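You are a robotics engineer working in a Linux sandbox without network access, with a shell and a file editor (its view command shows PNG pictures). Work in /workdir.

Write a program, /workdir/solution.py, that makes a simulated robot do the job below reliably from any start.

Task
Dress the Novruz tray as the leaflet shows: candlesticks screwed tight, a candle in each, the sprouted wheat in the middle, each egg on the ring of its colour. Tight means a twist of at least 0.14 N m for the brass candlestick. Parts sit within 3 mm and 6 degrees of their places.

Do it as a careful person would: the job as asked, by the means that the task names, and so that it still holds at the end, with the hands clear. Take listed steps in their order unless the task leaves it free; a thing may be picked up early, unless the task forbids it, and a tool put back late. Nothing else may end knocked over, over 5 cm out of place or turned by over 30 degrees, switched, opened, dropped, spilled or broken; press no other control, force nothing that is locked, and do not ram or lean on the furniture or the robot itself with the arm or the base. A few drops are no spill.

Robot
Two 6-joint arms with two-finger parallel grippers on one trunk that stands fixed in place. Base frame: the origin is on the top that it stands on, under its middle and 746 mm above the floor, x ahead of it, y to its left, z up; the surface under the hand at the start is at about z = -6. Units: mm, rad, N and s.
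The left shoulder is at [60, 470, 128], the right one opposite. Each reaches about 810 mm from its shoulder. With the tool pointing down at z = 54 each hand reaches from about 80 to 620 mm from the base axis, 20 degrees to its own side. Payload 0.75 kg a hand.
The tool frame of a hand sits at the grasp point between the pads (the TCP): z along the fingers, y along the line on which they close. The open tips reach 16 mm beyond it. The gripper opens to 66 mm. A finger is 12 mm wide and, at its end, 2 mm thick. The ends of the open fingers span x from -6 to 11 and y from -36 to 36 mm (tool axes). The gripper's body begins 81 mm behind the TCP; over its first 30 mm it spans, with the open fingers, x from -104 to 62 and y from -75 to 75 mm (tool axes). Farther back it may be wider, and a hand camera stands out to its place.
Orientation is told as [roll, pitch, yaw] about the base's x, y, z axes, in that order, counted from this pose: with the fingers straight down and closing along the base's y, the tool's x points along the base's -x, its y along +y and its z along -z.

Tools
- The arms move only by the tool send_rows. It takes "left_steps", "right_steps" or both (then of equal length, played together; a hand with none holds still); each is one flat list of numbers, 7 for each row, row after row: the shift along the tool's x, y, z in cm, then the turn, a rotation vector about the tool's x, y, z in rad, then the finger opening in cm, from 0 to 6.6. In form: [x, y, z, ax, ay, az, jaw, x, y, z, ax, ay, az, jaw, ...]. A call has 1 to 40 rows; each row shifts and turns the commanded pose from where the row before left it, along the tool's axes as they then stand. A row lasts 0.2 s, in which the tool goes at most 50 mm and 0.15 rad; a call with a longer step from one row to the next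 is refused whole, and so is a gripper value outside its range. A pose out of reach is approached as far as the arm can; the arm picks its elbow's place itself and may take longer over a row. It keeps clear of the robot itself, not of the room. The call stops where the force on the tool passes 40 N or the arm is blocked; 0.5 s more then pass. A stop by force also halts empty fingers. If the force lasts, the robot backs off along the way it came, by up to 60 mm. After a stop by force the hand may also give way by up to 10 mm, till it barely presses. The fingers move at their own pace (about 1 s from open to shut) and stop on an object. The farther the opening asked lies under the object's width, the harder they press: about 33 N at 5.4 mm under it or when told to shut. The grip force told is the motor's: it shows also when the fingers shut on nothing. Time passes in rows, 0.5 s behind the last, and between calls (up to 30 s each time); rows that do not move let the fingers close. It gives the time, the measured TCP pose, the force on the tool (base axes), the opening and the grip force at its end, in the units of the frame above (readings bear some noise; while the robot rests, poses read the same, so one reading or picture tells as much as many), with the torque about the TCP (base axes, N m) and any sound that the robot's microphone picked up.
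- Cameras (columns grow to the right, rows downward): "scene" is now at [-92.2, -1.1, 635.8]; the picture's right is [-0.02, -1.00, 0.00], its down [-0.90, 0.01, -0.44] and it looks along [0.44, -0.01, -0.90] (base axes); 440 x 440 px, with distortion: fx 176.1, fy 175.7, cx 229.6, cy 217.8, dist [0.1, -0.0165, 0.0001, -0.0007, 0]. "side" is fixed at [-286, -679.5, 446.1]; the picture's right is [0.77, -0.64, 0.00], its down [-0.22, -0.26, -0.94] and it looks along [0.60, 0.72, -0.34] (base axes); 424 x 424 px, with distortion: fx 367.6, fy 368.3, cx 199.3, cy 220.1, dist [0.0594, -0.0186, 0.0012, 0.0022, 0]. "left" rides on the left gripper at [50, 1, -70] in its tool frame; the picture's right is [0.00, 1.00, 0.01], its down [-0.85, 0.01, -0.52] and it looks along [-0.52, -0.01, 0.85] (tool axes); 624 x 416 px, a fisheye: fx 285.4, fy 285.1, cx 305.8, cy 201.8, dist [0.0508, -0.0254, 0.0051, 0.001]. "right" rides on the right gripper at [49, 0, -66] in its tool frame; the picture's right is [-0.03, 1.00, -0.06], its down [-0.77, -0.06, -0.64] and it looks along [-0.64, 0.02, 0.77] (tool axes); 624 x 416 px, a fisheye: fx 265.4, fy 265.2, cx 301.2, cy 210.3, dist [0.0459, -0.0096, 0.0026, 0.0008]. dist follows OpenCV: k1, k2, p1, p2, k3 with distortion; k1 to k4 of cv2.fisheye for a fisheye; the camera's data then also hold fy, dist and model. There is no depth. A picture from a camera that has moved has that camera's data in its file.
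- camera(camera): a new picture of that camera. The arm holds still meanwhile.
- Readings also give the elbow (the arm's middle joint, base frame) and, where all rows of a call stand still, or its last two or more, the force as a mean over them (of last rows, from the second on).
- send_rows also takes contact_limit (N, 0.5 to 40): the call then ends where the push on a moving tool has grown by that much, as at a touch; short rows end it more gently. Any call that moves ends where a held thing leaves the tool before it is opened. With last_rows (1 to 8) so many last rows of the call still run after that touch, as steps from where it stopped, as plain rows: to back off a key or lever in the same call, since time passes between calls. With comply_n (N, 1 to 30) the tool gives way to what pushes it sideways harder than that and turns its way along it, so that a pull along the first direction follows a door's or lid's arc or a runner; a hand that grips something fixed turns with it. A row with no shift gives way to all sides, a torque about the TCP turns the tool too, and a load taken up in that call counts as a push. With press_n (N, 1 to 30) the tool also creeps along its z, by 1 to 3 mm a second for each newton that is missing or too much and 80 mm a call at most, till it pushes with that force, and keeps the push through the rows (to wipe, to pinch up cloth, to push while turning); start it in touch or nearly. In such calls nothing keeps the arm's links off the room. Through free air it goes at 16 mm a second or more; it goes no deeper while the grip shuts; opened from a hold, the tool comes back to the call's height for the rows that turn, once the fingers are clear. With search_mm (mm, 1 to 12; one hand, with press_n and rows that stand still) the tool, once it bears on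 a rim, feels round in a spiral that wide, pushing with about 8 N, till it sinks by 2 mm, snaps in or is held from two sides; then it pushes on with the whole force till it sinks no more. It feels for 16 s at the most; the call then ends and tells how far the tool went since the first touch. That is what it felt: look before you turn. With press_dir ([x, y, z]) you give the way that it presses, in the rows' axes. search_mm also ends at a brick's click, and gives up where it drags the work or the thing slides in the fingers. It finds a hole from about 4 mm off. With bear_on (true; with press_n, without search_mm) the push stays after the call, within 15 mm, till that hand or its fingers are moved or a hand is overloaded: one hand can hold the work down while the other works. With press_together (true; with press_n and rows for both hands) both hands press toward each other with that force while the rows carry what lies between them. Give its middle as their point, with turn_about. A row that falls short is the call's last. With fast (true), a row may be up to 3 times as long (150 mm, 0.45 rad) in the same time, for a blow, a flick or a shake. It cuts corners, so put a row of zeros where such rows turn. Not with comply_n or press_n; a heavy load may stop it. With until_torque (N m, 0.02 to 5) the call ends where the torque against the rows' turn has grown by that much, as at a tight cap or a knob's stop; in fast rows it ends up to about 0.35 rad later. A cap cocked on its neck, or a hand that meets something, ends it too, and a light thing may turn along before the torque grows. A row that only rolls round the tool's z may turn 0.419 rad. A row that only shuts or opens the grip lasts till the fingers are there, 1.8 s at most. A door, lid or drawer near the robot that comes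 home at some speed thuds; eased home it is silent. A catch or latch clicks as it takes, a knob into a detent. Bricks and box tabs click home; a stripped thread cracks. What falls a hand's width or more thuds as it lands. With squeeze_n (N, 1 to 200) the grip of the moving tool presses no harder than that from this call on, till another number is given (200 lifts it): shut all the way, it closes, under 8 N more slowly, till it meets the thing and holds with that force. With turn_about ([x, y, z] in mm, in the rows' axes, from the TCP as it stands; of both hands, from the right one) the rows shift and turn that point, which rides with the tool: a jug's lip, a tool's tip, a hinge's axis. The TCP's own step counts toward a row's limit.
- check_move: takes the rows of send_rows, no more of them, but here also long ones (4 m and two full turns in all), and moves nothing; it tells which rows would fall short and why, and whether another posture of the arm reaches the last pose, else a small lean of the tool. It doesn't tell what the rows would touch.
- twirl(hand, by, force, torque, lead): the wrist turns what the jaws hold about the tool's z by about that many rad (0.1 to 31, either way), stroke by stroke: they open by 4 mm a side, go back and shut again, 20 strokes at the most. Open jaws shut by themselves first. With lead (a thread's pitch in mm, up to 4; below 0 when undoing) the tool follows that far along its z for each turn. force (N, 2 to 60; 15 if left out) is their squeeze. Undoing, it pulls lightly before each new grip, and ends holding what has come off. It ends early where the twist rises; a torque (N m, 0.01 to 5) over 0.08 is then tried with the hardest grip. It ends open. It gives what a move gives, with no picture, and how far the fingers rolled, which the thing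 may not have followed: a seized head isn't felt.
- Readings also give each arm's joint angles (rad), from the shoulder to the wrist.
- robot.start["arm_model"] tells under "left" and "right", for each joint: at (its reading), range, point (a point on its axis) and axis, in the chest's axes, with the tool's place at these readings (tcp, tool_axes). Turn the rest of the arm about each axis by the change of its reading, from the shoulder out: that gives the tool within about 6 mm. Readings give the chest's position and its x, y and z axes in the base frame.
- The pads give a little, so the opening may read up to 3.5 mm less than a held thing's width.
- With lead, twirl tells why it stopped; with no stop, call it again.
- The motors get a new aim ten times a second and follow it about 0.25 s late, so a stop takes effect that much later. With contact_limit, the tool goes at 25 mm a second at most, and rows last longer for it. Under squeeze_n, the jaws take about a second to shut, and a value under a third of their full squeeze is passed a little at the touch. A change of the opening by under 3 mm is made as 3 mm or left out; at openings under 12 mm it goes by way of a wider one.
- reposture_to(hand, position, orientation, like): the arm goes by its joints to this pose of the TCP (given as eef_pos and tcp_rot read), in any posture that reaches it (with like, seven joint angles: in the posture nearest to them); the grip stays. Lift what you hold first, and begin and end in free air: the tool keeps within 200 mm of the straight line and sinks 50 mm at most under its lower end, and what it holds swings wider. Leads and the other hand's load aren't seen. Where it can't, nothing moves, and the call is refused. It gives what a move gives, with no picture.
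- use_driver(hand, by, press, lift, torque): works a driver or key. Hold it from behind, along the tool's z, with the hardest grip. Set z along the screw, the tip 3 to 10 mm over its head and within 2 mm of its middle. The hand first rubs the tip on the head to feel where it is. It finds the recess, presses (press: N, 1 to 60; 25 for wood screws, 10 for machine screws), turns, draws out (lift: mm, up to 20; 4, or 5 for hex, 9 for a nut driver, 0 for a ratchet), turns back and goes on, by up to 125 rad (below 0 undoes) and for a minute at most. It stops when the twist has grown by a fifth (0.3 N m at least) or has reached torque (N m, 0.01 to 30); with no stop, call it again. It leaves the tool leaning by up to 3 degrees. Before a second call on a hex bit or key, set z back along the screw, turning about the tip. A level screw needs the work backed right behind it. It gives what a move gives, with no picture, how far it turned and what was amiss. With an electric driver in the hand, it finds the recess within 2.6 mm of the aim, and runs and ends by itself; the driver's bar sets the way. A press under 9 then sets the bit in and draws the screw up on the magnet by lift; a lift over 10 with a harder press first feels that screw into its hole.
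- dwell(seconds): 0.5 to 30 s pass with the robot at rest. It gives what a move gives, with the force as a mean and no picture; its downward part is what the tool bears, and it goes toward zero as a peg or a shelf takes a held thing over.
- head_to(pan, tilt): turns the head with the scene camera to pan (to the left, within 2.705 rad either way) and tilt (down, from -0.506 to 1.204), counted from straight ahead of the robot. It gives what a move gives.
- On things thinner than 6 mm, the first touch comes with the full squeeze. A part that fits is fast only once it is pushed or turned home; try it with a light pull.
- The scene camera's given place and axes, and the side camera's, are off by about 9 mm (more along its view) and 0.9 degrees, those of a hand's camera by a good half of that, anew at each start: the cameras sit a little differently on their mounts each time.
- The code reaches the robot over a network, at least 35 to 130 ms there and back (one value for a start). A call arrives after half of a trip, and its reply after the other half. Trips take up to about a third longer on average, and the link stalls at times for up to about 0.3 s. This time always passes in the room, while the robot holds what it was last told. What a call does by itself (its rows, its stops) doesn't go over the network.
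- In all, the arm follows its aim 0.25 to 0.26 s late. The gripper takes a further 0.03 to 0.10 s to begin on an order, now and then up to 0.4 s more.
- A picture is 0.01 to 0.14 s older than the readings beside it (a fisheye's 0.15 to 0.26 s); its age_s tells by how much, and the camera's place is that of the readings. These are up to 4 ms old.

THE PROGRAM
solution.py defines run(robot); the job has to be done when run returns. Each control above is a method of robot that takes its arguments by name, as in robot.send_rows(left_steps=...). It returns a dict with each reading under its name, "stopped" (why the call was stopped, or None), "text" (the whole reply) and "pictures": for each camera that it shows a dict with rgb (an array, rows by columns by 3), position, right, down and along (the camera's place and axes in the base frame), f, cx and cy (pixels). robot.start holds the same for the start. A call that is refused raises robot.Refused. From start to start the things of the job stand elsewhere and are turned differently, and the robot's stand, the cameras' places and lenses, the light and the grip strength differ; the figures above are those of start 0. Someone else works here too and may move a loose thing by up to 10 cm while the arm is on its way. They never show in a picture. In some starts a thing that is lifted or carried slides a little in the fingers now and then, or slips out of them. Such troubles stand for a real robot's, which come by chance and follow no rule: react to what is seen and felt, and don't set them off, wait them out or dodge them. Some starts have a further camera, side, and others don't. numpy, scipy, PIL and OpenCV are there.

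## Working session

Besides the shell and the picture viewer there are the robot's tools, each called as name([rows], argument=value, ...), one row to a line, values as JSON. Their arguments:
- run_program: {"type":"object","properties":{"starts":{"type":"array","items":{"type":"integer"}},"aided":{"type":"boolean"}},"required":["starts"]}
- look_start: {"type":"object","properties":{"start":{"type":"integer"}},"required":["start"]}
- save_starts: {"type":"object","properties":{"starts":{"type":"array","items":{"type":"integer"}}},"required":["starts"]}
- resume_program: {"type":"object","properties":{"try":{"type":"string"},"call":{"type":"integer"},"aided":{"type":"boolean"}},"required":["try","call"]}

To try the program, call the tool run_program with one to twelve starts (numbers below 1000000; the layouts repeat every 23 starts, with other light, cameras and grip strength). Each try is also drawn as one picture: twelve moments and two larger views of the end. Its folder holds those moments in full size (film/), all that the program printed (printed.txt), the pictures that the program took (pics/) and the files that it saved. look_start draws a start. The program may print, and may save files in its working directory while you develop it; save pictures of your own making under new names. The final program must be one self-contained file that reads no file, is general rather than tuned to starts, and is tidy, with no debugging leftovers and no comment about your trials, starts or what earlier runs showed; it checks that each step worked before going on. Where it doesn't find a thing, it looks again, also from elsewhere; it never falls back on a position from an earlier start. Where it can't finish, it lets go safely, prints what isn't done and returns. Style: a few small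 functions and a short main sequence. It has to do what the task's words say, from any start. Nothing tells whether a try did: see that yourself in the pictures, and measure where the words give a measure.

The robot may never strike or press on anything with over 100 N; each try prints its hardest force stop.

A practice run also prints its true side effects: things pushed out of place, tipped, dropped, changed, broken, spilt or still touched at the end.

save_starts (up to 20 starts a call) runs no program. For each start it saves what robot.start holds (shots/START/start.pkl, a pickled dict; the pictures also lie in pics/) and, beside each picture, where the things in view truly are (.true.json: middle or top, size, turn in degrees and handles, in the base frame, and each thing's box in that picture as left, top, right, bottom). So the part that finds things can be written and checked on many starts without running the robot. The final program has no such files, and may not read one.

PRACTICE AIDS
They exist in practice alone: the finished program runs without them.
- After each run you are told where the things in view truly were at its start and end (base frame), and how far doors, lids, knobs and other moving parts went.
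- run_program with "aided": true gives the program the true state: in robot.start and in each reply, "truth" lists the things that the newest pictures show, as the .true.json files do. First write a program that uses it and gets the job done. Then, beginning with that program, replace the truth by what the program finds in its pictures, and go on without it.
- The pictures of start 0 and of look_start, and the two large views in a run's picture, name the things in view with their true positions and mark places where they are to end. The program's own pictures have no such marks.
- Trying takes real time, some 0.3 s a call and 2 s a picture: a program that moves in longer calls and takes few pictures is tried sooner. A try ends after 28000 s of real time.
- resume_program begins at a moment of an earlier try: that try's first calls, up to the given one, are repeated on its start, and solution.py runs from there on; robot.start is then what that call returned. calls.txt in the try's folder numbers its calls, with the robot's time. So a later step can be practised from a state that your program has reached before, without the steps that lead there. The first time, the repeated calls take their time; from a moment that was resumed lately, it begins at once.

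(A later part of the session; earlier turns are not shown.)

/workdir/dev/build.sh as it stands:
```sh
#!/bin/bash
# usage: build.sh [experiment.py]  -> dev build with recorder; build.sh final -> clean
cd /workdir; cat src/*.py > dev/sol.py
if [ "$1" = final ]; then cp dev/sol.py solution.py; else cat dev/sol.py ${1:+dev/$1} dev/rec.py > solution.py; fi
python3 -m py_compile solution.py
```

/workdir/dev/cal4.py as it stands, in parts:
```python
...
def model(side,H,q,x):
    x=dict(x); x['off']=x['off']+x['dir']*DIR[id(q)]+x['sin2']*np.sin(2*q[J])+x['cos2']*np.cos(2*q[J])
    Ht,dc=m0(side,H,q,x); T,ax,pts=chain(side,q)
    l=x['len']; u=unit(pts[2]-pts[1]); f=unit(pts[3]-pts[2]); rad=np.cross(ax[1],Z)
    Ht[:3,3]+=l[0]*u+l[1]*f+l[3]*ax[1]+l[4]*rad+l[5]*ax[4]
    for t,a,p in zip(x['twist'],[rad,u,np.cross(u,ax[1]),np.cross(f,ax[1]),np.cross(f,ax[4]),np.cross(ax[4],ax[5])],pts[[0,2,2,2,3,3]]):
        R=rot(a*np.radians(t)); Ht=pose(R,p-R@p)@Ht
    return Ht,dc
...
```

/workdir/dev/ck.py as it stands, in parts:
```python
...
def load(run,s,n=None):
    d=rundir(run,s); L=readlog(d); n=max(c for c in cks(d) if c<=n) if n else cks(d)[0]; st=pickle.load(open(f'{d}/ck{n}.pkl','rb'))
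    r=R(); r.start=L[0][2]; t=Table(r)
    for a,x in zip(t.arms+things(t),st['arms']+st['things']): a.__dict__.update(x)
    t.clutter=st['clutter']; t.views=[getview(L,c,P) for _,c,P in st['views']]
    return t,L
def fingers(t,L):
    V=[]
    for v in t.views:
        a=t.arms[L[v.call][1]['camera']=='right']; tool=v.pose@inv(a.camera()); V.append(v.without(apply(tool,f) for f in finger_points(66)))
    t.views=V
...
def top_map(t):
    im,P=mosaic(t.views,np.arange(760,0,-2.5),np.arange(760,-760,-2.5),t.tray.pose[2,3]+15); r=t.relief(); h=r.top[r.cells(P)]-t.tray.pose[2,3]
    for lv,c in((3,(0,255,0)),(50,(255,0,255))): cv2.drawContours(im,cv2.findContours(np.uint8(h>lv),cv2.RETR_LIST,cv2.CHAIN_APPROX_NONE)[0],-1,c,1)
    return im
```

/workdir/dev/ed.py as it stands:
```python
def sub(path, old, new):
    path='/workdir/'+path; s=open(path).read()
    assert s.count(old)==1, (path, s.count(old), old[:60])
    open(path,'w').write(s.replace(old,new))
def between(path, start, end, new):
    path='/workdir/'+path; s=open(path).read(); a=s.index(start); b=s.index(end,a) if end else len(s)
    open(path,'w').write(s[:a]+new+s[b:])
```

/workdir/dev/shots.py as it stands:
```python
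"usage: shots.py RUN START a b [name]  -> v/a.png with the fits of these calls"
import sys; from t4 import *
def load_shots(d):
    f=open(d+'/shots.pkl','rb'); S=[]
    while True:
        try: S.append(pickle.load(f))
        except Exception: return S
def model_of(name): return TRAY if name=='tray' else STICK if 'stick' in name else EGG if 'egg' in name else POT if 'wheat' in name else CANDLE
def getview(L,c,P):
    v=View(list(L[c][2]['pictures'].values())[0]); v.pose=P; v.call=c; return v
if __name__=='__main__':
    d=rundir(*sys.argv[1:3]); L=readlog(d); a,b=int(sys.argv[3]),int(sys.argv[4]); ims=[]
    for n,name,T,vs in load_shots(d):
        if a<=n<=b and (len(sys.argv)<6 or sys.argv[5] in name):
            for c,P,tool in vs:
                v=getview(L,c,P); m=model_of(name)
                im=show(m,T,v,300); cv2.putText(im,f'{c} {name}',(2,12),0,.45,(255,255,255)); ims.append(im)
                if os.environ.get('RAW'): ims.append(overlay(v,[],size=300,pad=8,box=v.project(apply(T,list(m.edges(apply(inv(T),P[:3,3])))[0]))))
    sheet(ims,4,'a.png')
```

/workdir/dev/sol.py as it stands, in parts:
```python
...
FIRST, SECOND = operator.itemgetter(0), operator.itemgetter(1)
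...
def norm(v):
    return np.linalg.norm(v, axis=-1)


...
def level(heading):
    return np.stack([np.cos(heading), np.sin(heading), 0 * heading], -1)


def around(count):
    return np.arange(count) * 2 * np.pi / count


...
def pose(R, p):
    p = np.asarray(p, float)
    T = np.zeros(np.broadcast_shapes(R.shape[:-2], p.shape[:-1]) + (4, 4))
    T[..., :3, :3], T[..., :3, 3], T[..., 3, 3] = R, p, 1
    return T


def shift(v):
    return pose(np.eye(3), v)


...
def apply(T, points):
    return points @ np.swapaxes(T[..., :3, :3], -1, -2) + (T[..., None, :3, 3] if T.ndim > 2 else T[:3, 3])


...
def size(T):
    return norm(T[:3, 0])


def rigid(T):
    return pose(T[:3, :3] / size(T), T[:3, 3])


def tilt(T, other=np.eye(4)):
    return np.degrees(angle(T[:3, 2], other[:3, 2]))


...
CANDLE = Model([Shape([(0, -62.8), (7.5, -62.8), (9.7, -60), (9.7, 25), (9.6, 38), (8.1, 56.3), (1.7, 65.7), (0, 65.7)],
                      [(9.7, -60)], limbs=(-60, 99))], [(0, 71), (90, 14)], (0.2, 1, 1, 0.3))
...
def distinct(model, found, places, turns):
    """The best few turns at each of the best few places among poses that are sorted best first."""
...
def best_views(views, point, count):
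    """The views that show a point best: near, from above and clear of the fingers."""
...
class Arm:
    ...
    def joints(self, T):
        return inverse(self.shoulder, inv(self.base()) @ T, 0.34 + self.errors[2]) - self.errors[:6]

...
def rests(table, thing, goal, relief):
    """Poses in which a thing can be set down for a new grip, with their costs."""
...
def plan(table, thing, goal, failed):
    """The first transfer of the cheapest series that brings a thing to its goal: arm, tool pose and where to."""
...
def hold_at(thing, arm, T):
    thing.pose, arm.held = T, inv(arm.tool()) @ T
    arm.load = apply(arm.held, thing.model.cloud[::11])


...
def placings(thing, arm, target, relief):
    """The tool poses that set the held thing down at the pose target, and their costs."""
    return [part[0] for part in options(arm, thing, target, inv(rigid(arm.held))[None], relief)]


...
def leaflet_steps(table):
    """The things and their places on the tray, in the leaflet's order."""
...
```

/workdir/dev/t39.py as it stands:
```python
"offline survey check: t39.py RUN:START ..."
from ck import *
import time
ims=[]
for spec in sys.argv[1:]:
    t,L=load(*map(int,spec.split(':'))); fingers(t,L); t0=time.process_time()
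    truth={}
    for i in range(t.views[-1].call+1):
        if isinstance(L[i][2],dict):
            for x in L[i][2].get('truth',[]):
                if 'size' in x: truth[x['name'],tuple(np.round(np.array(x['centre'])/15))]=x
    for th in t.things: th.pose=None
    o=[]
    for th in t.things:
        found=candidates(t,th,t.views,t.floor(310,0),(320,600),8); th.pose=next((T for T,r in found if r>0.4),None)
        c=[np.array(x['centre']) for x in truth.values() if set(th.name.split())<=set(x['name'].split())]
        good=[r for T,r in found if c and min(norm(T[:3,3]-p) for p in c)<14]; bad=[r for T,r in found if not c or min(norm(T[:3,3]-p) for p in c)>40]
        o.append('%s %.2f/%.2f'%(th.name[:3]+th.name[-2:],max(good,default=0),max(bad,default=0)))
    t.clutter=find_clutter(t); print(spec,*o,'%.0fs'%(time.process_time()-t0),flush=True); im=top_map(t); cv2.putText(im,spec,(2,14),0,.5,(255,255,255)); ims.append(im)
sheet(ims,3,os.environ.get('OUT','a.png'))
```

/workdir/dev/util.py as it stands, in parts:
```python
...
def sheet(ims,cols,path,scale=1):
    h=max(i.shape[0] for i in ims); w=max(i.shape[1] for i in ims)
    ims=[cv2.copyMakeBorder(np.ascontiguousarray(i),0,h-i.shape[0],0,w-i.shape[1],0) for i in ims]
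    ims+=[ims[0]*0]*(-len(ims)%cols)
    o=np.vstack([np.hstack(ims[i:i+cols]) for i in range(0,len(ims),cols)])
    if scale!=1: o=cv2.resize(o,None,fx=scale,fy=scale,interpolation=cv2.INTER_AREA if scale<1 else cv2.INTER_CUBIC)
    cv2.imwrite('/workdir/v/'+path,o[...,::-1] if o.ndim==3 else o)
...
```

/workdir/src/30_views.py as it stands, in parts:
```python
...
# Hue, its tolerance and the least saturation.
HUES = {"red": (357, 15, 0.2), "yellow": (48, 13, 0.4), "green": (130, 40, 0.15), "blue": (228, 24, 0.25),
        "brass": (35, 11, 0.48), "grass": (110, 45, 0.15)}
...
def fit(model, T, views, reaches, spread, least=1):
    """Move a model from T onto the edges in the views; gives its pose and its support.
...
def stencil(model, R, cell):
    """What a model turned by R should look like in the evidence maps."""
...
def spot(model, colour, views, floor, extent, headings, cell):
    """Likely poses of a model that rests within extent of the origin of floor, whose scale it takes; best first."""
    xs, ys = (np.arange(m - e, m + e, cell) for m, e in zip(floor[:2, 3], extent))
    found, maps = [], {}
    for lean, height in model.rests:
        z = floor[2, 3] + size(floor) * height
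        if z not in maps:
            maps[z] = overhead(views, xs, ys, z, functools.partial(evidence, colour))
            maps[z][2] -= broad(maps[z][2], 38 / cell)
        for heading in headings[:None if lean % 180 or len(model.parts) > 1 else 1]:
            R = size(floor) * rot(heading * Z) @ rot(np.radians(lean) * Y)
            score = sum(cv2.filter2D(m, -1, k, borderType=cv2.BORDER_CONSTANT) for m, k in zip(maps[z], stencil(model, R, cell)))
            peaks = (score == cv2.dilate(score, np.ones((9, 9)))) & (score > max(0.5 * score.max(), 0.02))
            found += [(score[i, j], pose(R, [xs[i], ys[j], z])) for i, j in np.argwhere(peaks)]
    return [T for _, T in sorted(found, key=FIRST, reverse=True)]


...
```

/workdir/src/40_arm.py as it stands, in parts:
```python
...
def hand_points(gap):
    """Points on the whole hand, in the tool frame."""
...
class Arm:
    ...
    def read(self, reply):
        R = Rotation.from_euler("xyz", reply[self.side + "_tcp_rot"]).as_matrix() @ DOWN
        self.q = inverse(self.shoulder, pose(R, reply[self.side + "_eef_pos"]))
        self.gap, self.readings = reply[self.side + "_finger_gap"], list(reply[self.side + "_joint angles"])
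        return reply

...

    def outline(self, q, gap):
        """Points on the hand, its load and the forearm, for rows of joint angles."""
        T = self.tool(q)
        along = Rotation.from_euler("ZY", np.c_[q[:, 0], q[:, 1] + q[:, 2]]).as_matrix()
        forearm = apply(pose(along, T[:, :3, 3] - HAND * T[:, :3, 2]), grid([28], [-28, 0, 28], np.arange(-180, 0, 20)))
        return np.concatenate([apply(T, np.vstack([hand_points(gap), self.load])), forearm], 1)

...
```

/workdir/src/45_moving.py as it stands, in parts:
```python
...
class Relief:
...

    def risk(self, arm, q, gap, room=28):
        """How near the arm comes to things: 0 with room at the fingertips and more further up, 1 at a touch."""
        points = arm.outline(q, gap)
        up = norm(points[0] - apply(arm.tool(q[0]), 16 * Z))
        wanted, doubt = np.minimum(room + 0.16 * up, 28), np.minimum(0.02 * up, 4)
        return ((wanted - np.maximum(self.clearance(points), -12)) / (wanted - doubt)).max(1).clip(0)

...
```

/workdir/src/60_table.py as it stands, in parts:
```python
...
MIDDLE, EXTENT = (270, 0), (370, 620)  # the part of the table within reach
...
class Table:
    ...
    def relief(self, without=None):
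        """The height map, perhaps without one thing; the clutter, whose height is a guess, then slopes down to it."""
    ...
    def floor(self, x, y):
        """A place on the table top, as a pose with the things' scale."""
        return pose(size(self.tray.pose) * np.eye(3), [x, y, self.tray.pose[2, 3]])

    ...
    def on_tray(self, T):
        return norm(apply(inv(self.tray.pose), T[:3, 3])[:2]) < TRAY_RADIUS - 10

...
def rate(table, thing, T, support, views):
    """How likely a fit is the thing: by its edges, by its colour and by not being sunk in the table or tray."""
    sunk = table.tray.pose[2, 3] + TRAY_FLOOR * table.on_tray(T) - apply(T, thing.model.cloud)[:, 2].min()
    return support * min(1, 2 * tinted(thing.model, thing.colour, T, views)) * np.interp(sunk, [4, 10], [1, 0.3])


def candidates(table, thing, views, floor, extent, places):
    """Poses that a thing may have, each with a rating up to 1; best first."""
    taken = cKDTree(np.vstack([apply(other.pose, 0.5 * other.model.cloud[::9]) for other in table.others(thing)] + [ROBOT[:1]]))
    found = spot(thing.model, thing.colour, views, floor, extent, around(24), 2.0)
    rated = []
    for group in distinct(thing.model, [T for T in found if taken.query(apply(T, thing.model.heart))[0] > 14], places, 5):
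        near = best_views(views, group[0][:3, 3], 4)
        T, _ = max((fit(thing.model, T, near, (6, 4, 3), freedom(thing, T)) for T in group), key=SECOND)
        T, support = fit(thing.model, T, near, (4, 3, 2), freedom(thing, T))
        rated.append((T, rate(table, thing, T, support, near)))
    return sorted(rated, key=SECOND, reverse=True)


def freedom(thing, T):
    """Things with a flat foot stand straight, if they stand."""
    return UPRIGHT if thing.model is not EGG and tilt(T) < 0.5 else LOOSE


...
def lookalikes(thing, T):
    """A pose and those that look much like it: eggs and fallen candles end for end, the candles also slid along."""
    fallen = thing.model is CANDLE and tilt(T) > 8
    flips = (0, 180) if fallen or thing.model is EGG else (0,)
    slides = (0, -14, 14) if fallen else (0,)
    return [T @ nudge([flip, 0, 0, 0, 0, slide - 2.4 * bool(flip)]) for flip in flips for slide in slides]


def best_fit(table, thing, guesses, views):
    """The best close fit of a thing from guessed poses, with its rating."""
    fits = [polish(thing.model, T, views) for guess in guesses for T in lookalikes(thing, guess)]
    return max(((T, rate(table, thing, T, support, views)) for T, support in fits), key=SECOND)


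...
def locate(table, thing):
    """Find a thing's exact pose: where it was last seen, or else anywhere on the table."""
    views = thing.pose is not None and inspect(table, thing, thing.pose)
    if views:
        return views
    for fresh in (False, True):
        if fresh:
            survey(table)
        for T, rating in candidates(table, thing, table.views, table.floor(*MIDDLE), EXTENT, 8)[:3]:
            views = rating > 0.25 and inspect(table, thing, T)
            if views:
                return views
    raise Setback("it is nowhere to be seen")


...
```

```bash
cd /workdir && python3 - <<'E'
import sys; sys.path.insert(0,'dev')
from ed import *
sub('src/30_views.py','"red": (357, 15, 0.2), "yellow": (48, 13, 0.4)','"red": (359, 16, 0.2), "yellow": (47, 14, 0.4)')
sub('src/30_views.py','"blue": (228, 24, 0.25)','"blue": (230, 28, 0.25)')
sub('src/30_views.py','"green": (130, 40, 0.15)','"green": (125, 48, 0.15)')
between('src/30_views.py','            score = sum(cv2.filter2D','            found +=','''            scores = [cv2.filter2D(m, -1, k, borderType=cv2.BORDER_CONSTANT) for m, k in zip(maps[z], stencil(model, R, cell))]
            score = sum(scores) * (np.clip(scores[2] / 0.15, 0, 1) if colour else 1)
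            peaks = (score == cv2.dilate(score, np.ones((9, 9)))) & (score > max(0.3 * score.max(), 0.02))
''')
sub('src/60_table.py','views = rating > 0.25 and inspect','views = rating > 0.12 and inspect')
sub('src/60_table.py','''        T, _ = max((fit(thing.model, T, near, (6, 4, 3), freedom(thing, T)) for T in group), key=SECOND)
''','''        group += [shift(7 * way) @ T for T in group if tilt(T) < 1 for way in level(around(4))]
        T, _ = max((fit(thing.model, T, near, (6, 4, 3), freedom(thing, T)) for T in group), key=SECOND)
''')
E
dev/build.sh; cd dev; sed -i 's/t.floor(310,0),(320,600),8); th.pose=next((T for T,r in found if r>0.4),None)/t.floor(*MIDDLE),EXTENT,8); th.pose=found[0][0]/' t39.py
(OUT=b.png python3 t39.py 18:0 18:4 18:9 18:15 18:19 18:22 19:1 19:2 19:3 19:5 19:6 > /tmp/b.txt &) ; python3 t39.py 19:7 19:8 19:11 20:12 20:13 20:14 20:16 20:17 20:18 20:20 20:21; sleep 15; cat /tmp/b.txt
```

```text
19:7 gregg 0.85/0.44 blugg 0.73/0.12 redgg 0.89/0.37 yelgg 0.58/0.23 sprat 0.60/0.18 canle 0.94/0.29 canle 0.77/0.29 canck 0.64/0.41 canck 0.55/0.41 33s
19:8 gregg 0.46/0.39 blugg 0.73/0.17 redgg 0.91/0.39 yelgg 0.48/0.42 sprat 0.53/0.27 canle 0.77/0.15 canle 0.71/0.15 canck 0.59/0.35 canck 0.57/0.35 33s
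19:11 gregg 0.80/0.41 blugg 0.86/0.40 redgg 0.49/0.37 yelgg 0.85/0.28 sprat 0.63/0.15 canle 0.83/0.26 canle 0.66/0.26 canck 0.67/0.25 canck 0.66/0.25 35s
20:12 gregg 0.97/0.27 blugg 0.93/0.26 redgg 0.92/0.33 yelgg 0.95/0.33 sprat 0.52/0.10 canle 0.78/0.21 canle 0.75/0.24 canck 0.64/0.42 canck 0.56/0.42 34s
20:13 gregg 0.92/0.32 blugg 0.89/0.08 redgg 0.93/0.37 yelgg 0.95/0.26 sprat 0.59/0.20 canle 0.80/0.21 canle 0.77/0.21 canck 0.69/0.28 canck 0.68/0.28 33s
20:14 gregg 0.93/0.29 blugg 0.77/0.25 redgg 0.90/0.35 yelgg 0.64/0.28 sprat 0.60/0.16 canle 0.80/0.36 canle 0.71/0.36 canck 0.67/0.22 canck 0.66/0.35 33s
20:16 gregg 0.81/0.38 blugg 0.90/0.25 redgg 0.96/0.34 yelgg 0.74/0.38 sprat 0.68/0.38 canle 0.83/0.34 canle 0.75/0.34 canck 0.76/0.21 canck 0.73/0.21 31s
20:17 gregg 0.96/0.34 blugg 0.83/0.50 redgg 0.62/0.39 yelgg 0.93/0.35 sprat 0.58/0.27 canle 0.83/0.24 canle 0.77/0.24 canck 0.70/0.30 canck 0.61/0.30 33s
20:18 gregg 0.53/0.24 blugg 0.65/0.25 redgg 0.95/0.28 yelgg 0.93/0.38 sprat 0.61/0.20 canle 0.80/0.26 canle 0.73/0.26 canck 0.53/0.27 canck 0.44/0.27 32s
20:20 gregg 0.89/0.35 blugg 0.84/0.17 redgg 0.93/0.32 yelgg 0.55/0.38 sprat 0.60/0.15 canle 0.71/0.21 canle 0.70/0.21 canck 0.67/0.37 canck 0.63/0.37 32s
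20:21 gregg 0.61/0.32 blugg 0.72/0.29 redgg 0.61/0.41 yelgg 0.89/0.21 sprat 0.55/0.17 canle 0.75/0.29 canle 0.64/0.29 canck 0.59/0.13 canck 0.55/0.20 32s
18:0 gregg 0.86/0.38 blugg 0.90/0.38 redgg 0.88/0.57 yelgg 0.94/0.31 sprat 0.57/0.16 canle 0.96/0.25 canle 0.78/0.25 canck 0.68/0.37 canck 0.64/0.37 36s
18:4 gregg 0.83/0.33 blugg 0.63/0.38 redgg 0.47/0.40 yelgg 0.53/0.39 sprat 0.64/0.13 canle 0.79/0.34 canle 0.72/0.34 canck 0.70/0.11 canck 0.67/0.13 36s
18:9 gregg 0.94/0.35 blugg 0.94/0.20 redgg 0.94/0.34 yelgg 0.92/0.31 sprat 0.50/0.24 canle 0.81/0.25 canle 0.73/0.25 canck 0.65/0.38 canck 0.52/0.38 35s
18:15 gregg 0.77/0.40 blugg 0.93/0.29 redgg 0.90/0.41 yelgg 0.95/0.36 sprat 0.53/0.12 canle 0.85/0.35 canle 0.83/0.35 canck 0.68/0.36 canck 0.60/0.36 34s
18:19 gregg 0.80/0.32 blugg 0.72/0.06 redgg 0.87/0.31 yelgg 0.59/0.29 sprat 0.80/0.13 canle 0.77/0.25 canle 0.62/0.25 canck 0.60/0.32 canck 0.52/0.32 32s
18:22 gregg 0.93/0.27 blugg 0.93/0.11 redgg 0.89/0.39 yelgg 0.95/0.25 sprat 0.88/0.13 canle 0.84/0.32 canle 0.77/0.32 canck 0.65/0.27 canck 0.63/0.51 32s
19:1 gregg 0.94/0.35 blugg 0.87/0.25 redgg 0.95/0.40 yelgg 0.94/0.27 sprat 0.67/0.26 canle 0.80/0.28 canle 0.76/0.28 canck 0.73/0.42 canck 0.69/0.42 31s
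19:2 gregg 0.89/0.35 blugg 0.82/0.34 redgg 0.86/0.34 yelgg 0.99/0.35 sprat 0.59/0.16 canle 0.76/0.30 canle 0.73/0.30 canck 0.63/0.33 canck 0.56/0.33 31s
19:3 gregg 0.96/0.43 blugg 0.90/0.21 redgg 0.91/0.42 yelgg 0.95/0.24 sprat 0.64/0.25 canle 0.81/0.34 canle 0.80/0.34 canck 0.69/0.25 canck 0.52/0.25 30s
19:5 gregg 0.52/0.33 blugg 0.88/0.25 redgg 0.89/0.42 yelgg 0.95/0.19 sprat 0.52/0.14 canle 0.00/0.42 canle 0.74/0.36 canck 0.69/0.21 canck 0.51/0.21 30s
19:6 gregg 0.87/0.27 blugg 0.90/0.27 redgg 0.81/0.26 yelgg 0.89/0.34 sprat 0.49/0.26 canle 0.68/0.11 canle 0.67/0.25 canck 0.58/0.31 canck 0.53/0.31 31s
```

```bash
cd /workdir && python3 - <<'E'
import sys; sys.path.insert(0,'dev')
from ed import *
sub('src/60_table.py','def best_fit','''def grounded(table, thing, T):
    """A standing candle's foot may be hidden in its holder, but it is no higher than the board."""
    if thing.model is not CANDLE or tilt(T) > 8 or table.on_tray(T):
        return T
    above = apply(T, thing.foot)[2] - table.tray.pose[2, 3]
    return shift((np.clip(above, 0, 8 * size(T)) - above) * Z) @ T


def best_fit''')
sub('src/60_table.py','''for T in lookalikes(thing, guess)]
    return max(((T, rate(''','''for T in lookalikes(thing, grounded(table, thing, guess))]
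    return max(((grounded(table, thing, T), rate(''')
E
dev/build.sh; cd dev; cat > t36.py <<'E'
from ck import *
t,L=load(19,5); fingers(t,L)
for c in t.candles: c.pose=None
print([(T[:3,3].round().tolist(),round(r,2)) for T,r in candidates(t,c,t.views,t.floor(*MIDDLE),EXTENT,8)[:3]])
# dry run of the in-hand code with a fake arm
t,L=load(19,11,640); th=t.candles[0]
goal=t.tray.pose@shift(leaflet_steps(t)[-2][1]); arm,tool,stop=plan(t,th,goal,[]); print(arm.side,(inv(rigid(th.pose))@tool)[:3,3])
arm.q=arm.joints(tool); hold_at(th,arm,th.pose); r=t.relief(th)
print(sorted((round(fee+placings(th,arm,T,r)[1].min(),2),T[:3,3].round().tolist()) for T,fee in rests(t,th,th.pose,r))[:3])
E
python3 t36.py
```

```text
[([106.0, 31.0, 7.0], np.float64(0.42)), ([115.0, 63.0, 8.0], np.float64(0.4)), ([133.0, 94.0, 8.0], np.float64(0.36))]
right [-0.32 -1.83  6.05]
[(np.float64(4.72), [100.0, 120.0, 58.0]), (np.float64(4.72), [100.0, 160.0, 58.0]), (np.float64(4.72), [140.0, 120.0, 58.0])]
```

```bash
cd /workdir && python3 - <<'E'
import sys; sys.path.insert(0,'dev')
from ed import *
between('src/60_table.py','    rated = []\n','        near = best_views(views, group[0]','''    found = [T for T in found if taken.query(apply(T, thing.model.heart))[0] > 14]
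    standing, lying = [T for T in found if tilt(T) < 1], [T for T in found if tilt(T) > 1]
    rated = []
    for group in distinct(thing.model, standing, places, 1) + distinct(thing.model, lying, places, 5):
''')
E
dev/build.sh; cd dev; cat >> t36.py <<'E'
print([(round(float(placings(th,arm,T,r)[1].min()),2),T[:3,3].round().tolist()) for T,fee in rests(t,th,th.pose,r) if not fee])
sheet([cv2.resize(top_map(t),None,fx=2,fy=2)],1,'a.png')
E
python3 t36.py
```

```text
[([383.0, -185.0, 66.0], np.float64(0.74)), ([389.0, -250.0, 65.0], np.float64(0.64)), ([106.0, 31.0, 7.0], np.float64(0.42))]
right [-0.32 -1.83  6.05]
[(np.float64(4.72), [100.0, 120.0, 58.0]), (np.float64(4.72), [100.0, 160.0, 58.0]), (np.float64(4.72), [140.0, 120.0, 58.0])]
[(4.76, [300.0, -240.0, 66.0]), (4.76, [300.0, -280.0, 66.0]), (4.76, [300.0, -320.0, 66.0]), (4.76, [260.0, -240.0, 66.0]), (4.76, [260.0, -280.0, 66.0]), (4.77, [260.0, -320.0, 66.0]), (4.78, [180.0, -280.0, 58.0]), (4.77, [300.0, -440.0, 58.0]), (4.76, [180.0, -160.0, 58.0]), (4.79, [260.0, -440.0, 58.0]), (4.77, [140.0, -240.0, 58.0]), (4.79, [140.0, -280.0, 58.0]), (4.76, [140.0, -200.0, 58.0]), (4.76, [140.0, -160.0, 58.0]), (4.76, [140.0, -120.0, 58.0]), (4.78, [100.0, -240.0, 58.0]), (4.81, [100.0, -280.0, 58.0]), (4.77, [100.0, -200.0, 58.0]), (4.76, [100.0, -160.0, 58.0]), (4.76, [100.0, -120.0, 58.0]), (4.76, [100.0, -80.0, 58.0]), (4.75, [100.0, -40.0, 58.0]), (4.74, [100.0, 40.0, 58.0]), (4.73, [100.0, 80.0, 58.0]), (4.72, [140.0, 120.0, 58.0]), (4.73, [180.0, 160.0, 58.0]), (4.72, [100.0, 120.0, 58.0]), (4.72, [140.0, 160.0, 58.0]), (4.72, [100.0, 160.0, 58.0]), (inf, [140.0, 200.0, 58.0]), (inf, [100.0, 200.0, 58.0]), (inf, [140.0, 240.0, 58.0]), (inf, [100.0, 240.0, 58.0]), (inf, [140.0, 280.0, 58.0]), (inf, [100.0,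 280.0, 58.0]), (inf, [260.0, 440.0, 58.0])]
```

View /workdir/v/a.png

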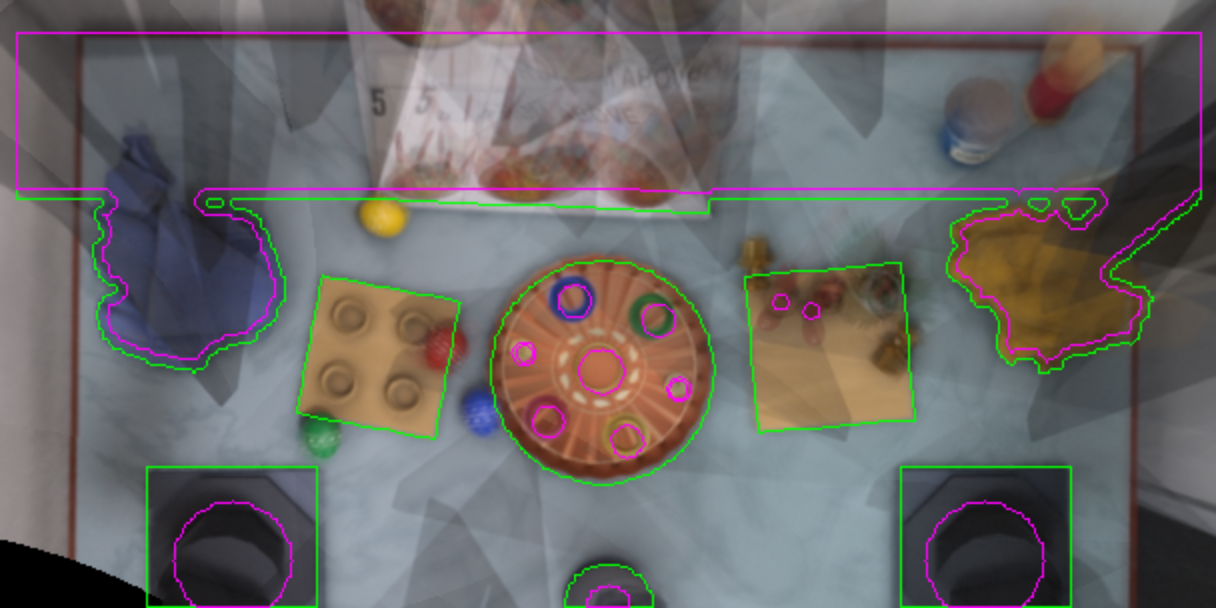

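```bash
cd /workdir && python3 - <<'E'
import sys,re; sys.path.insert(0,'dev')
from ed import *
between('src/45_moving.py','    def risk','        up = norm(','''    def risk(self, arm, q, opening=None):
        """How near the arm comes to things: 0 with room to spare, 1 at a touch.

        With an opening, the hand is about to grip or let go, and its fingertips need little room.
        """
        room, hand = (6, hand_points(opening)) if opening else (28, np.vstack([hand_points(arm.gap), arm.load]))
        points = arm.outline(q, hand)
''')
sub('src/40_arm.py','''    def outline(self, q, gap):
        """Points on the hand, its load and the forearm, for rows of joint angles."""''','''    def outline(self, q, hand):
        """Where points of the hand, and points on the forearm, are for rows of joint angles."""''')
sub('src/40_arm.py','np.vstack([hand_points(gap), self.load])','hand')
import glob
for p in glob.glob('src/*.py'):
    s=open(p).read(); s=re.sub(r'(risk\(arm, [\w\.\[\]]+), arm\.gap\)',r'\1)',s); s=re.sub(r'(opening\(\w+\)), 6\)',r'\1)',s); open(p,'w').write(s)
E
dev/build.sh; grep -n "risk(" src/*.py | cut -c1-170; cd dev; python3 t36.py | cut -c1-300
```

```text
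src/45_moving.py:30:    def risk(self, arm, q, opening=None):
src/45_moving.py:67:    if arm.adrift and relief.risk(arm, arm.q[None])[0] == 0 and arm.tool()[2, 3] > 100:
src/45_moving.py:72:            risk = relief.risk(arm, across)
src/45_moving.py:90:    cost = cost[best] + 8 * relief.risk(arm, q[best]) + 4 * screens.screened(eyes[best], target)
src/50_calib.py:38:        for q in q[in_range(q) & (relief.risk(arm, q) == 0)][:1]:
src/70_plan.py:41:        risk = np.maximum(relief.risk(arm, q, opening(thing)), relief.risk(arm, above, opening(thing)))
src/80_hands.py:172:        runs, count = ndimage.label(in_range(q) & (relief.risk(arm, q, opening(stick)) < 0.6))
[([383.0, -185.0, 66.0], np.float64(0.74)), ([389.0, -250.0, 65.0], np.float64(0.64)), ([106.0, 31.0, 7.0], np.float64(0.42))]
right [-0.32 -1.83  6.05]
[(np.float64(0.09), [140.0, 120.0, 58.0]), (np.float64(0.1), [100.0, 120.0, 58.0]), (np.float64(0.1), [100.0, 160.0, 58.0])]
[(0.13, [300.0, -240.0, 66.0]), (0.13, [300.0, -280.0, 66.0]), (0.14, [300.0, -320.0, 66.0]), (0.13, [260.0, -240.0, 66.0]), (0.14, [260.0, -280.0, 66.0]), (0.15, [260.0, -320.0, 66.0]), (0.17, [180.0, -280.0, 58.0]), (0.15, [300.0, -440.0, 58.0]), (0.13, [180.0, -160.0, 58.0]), (0.28, [260.0, -440.
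```

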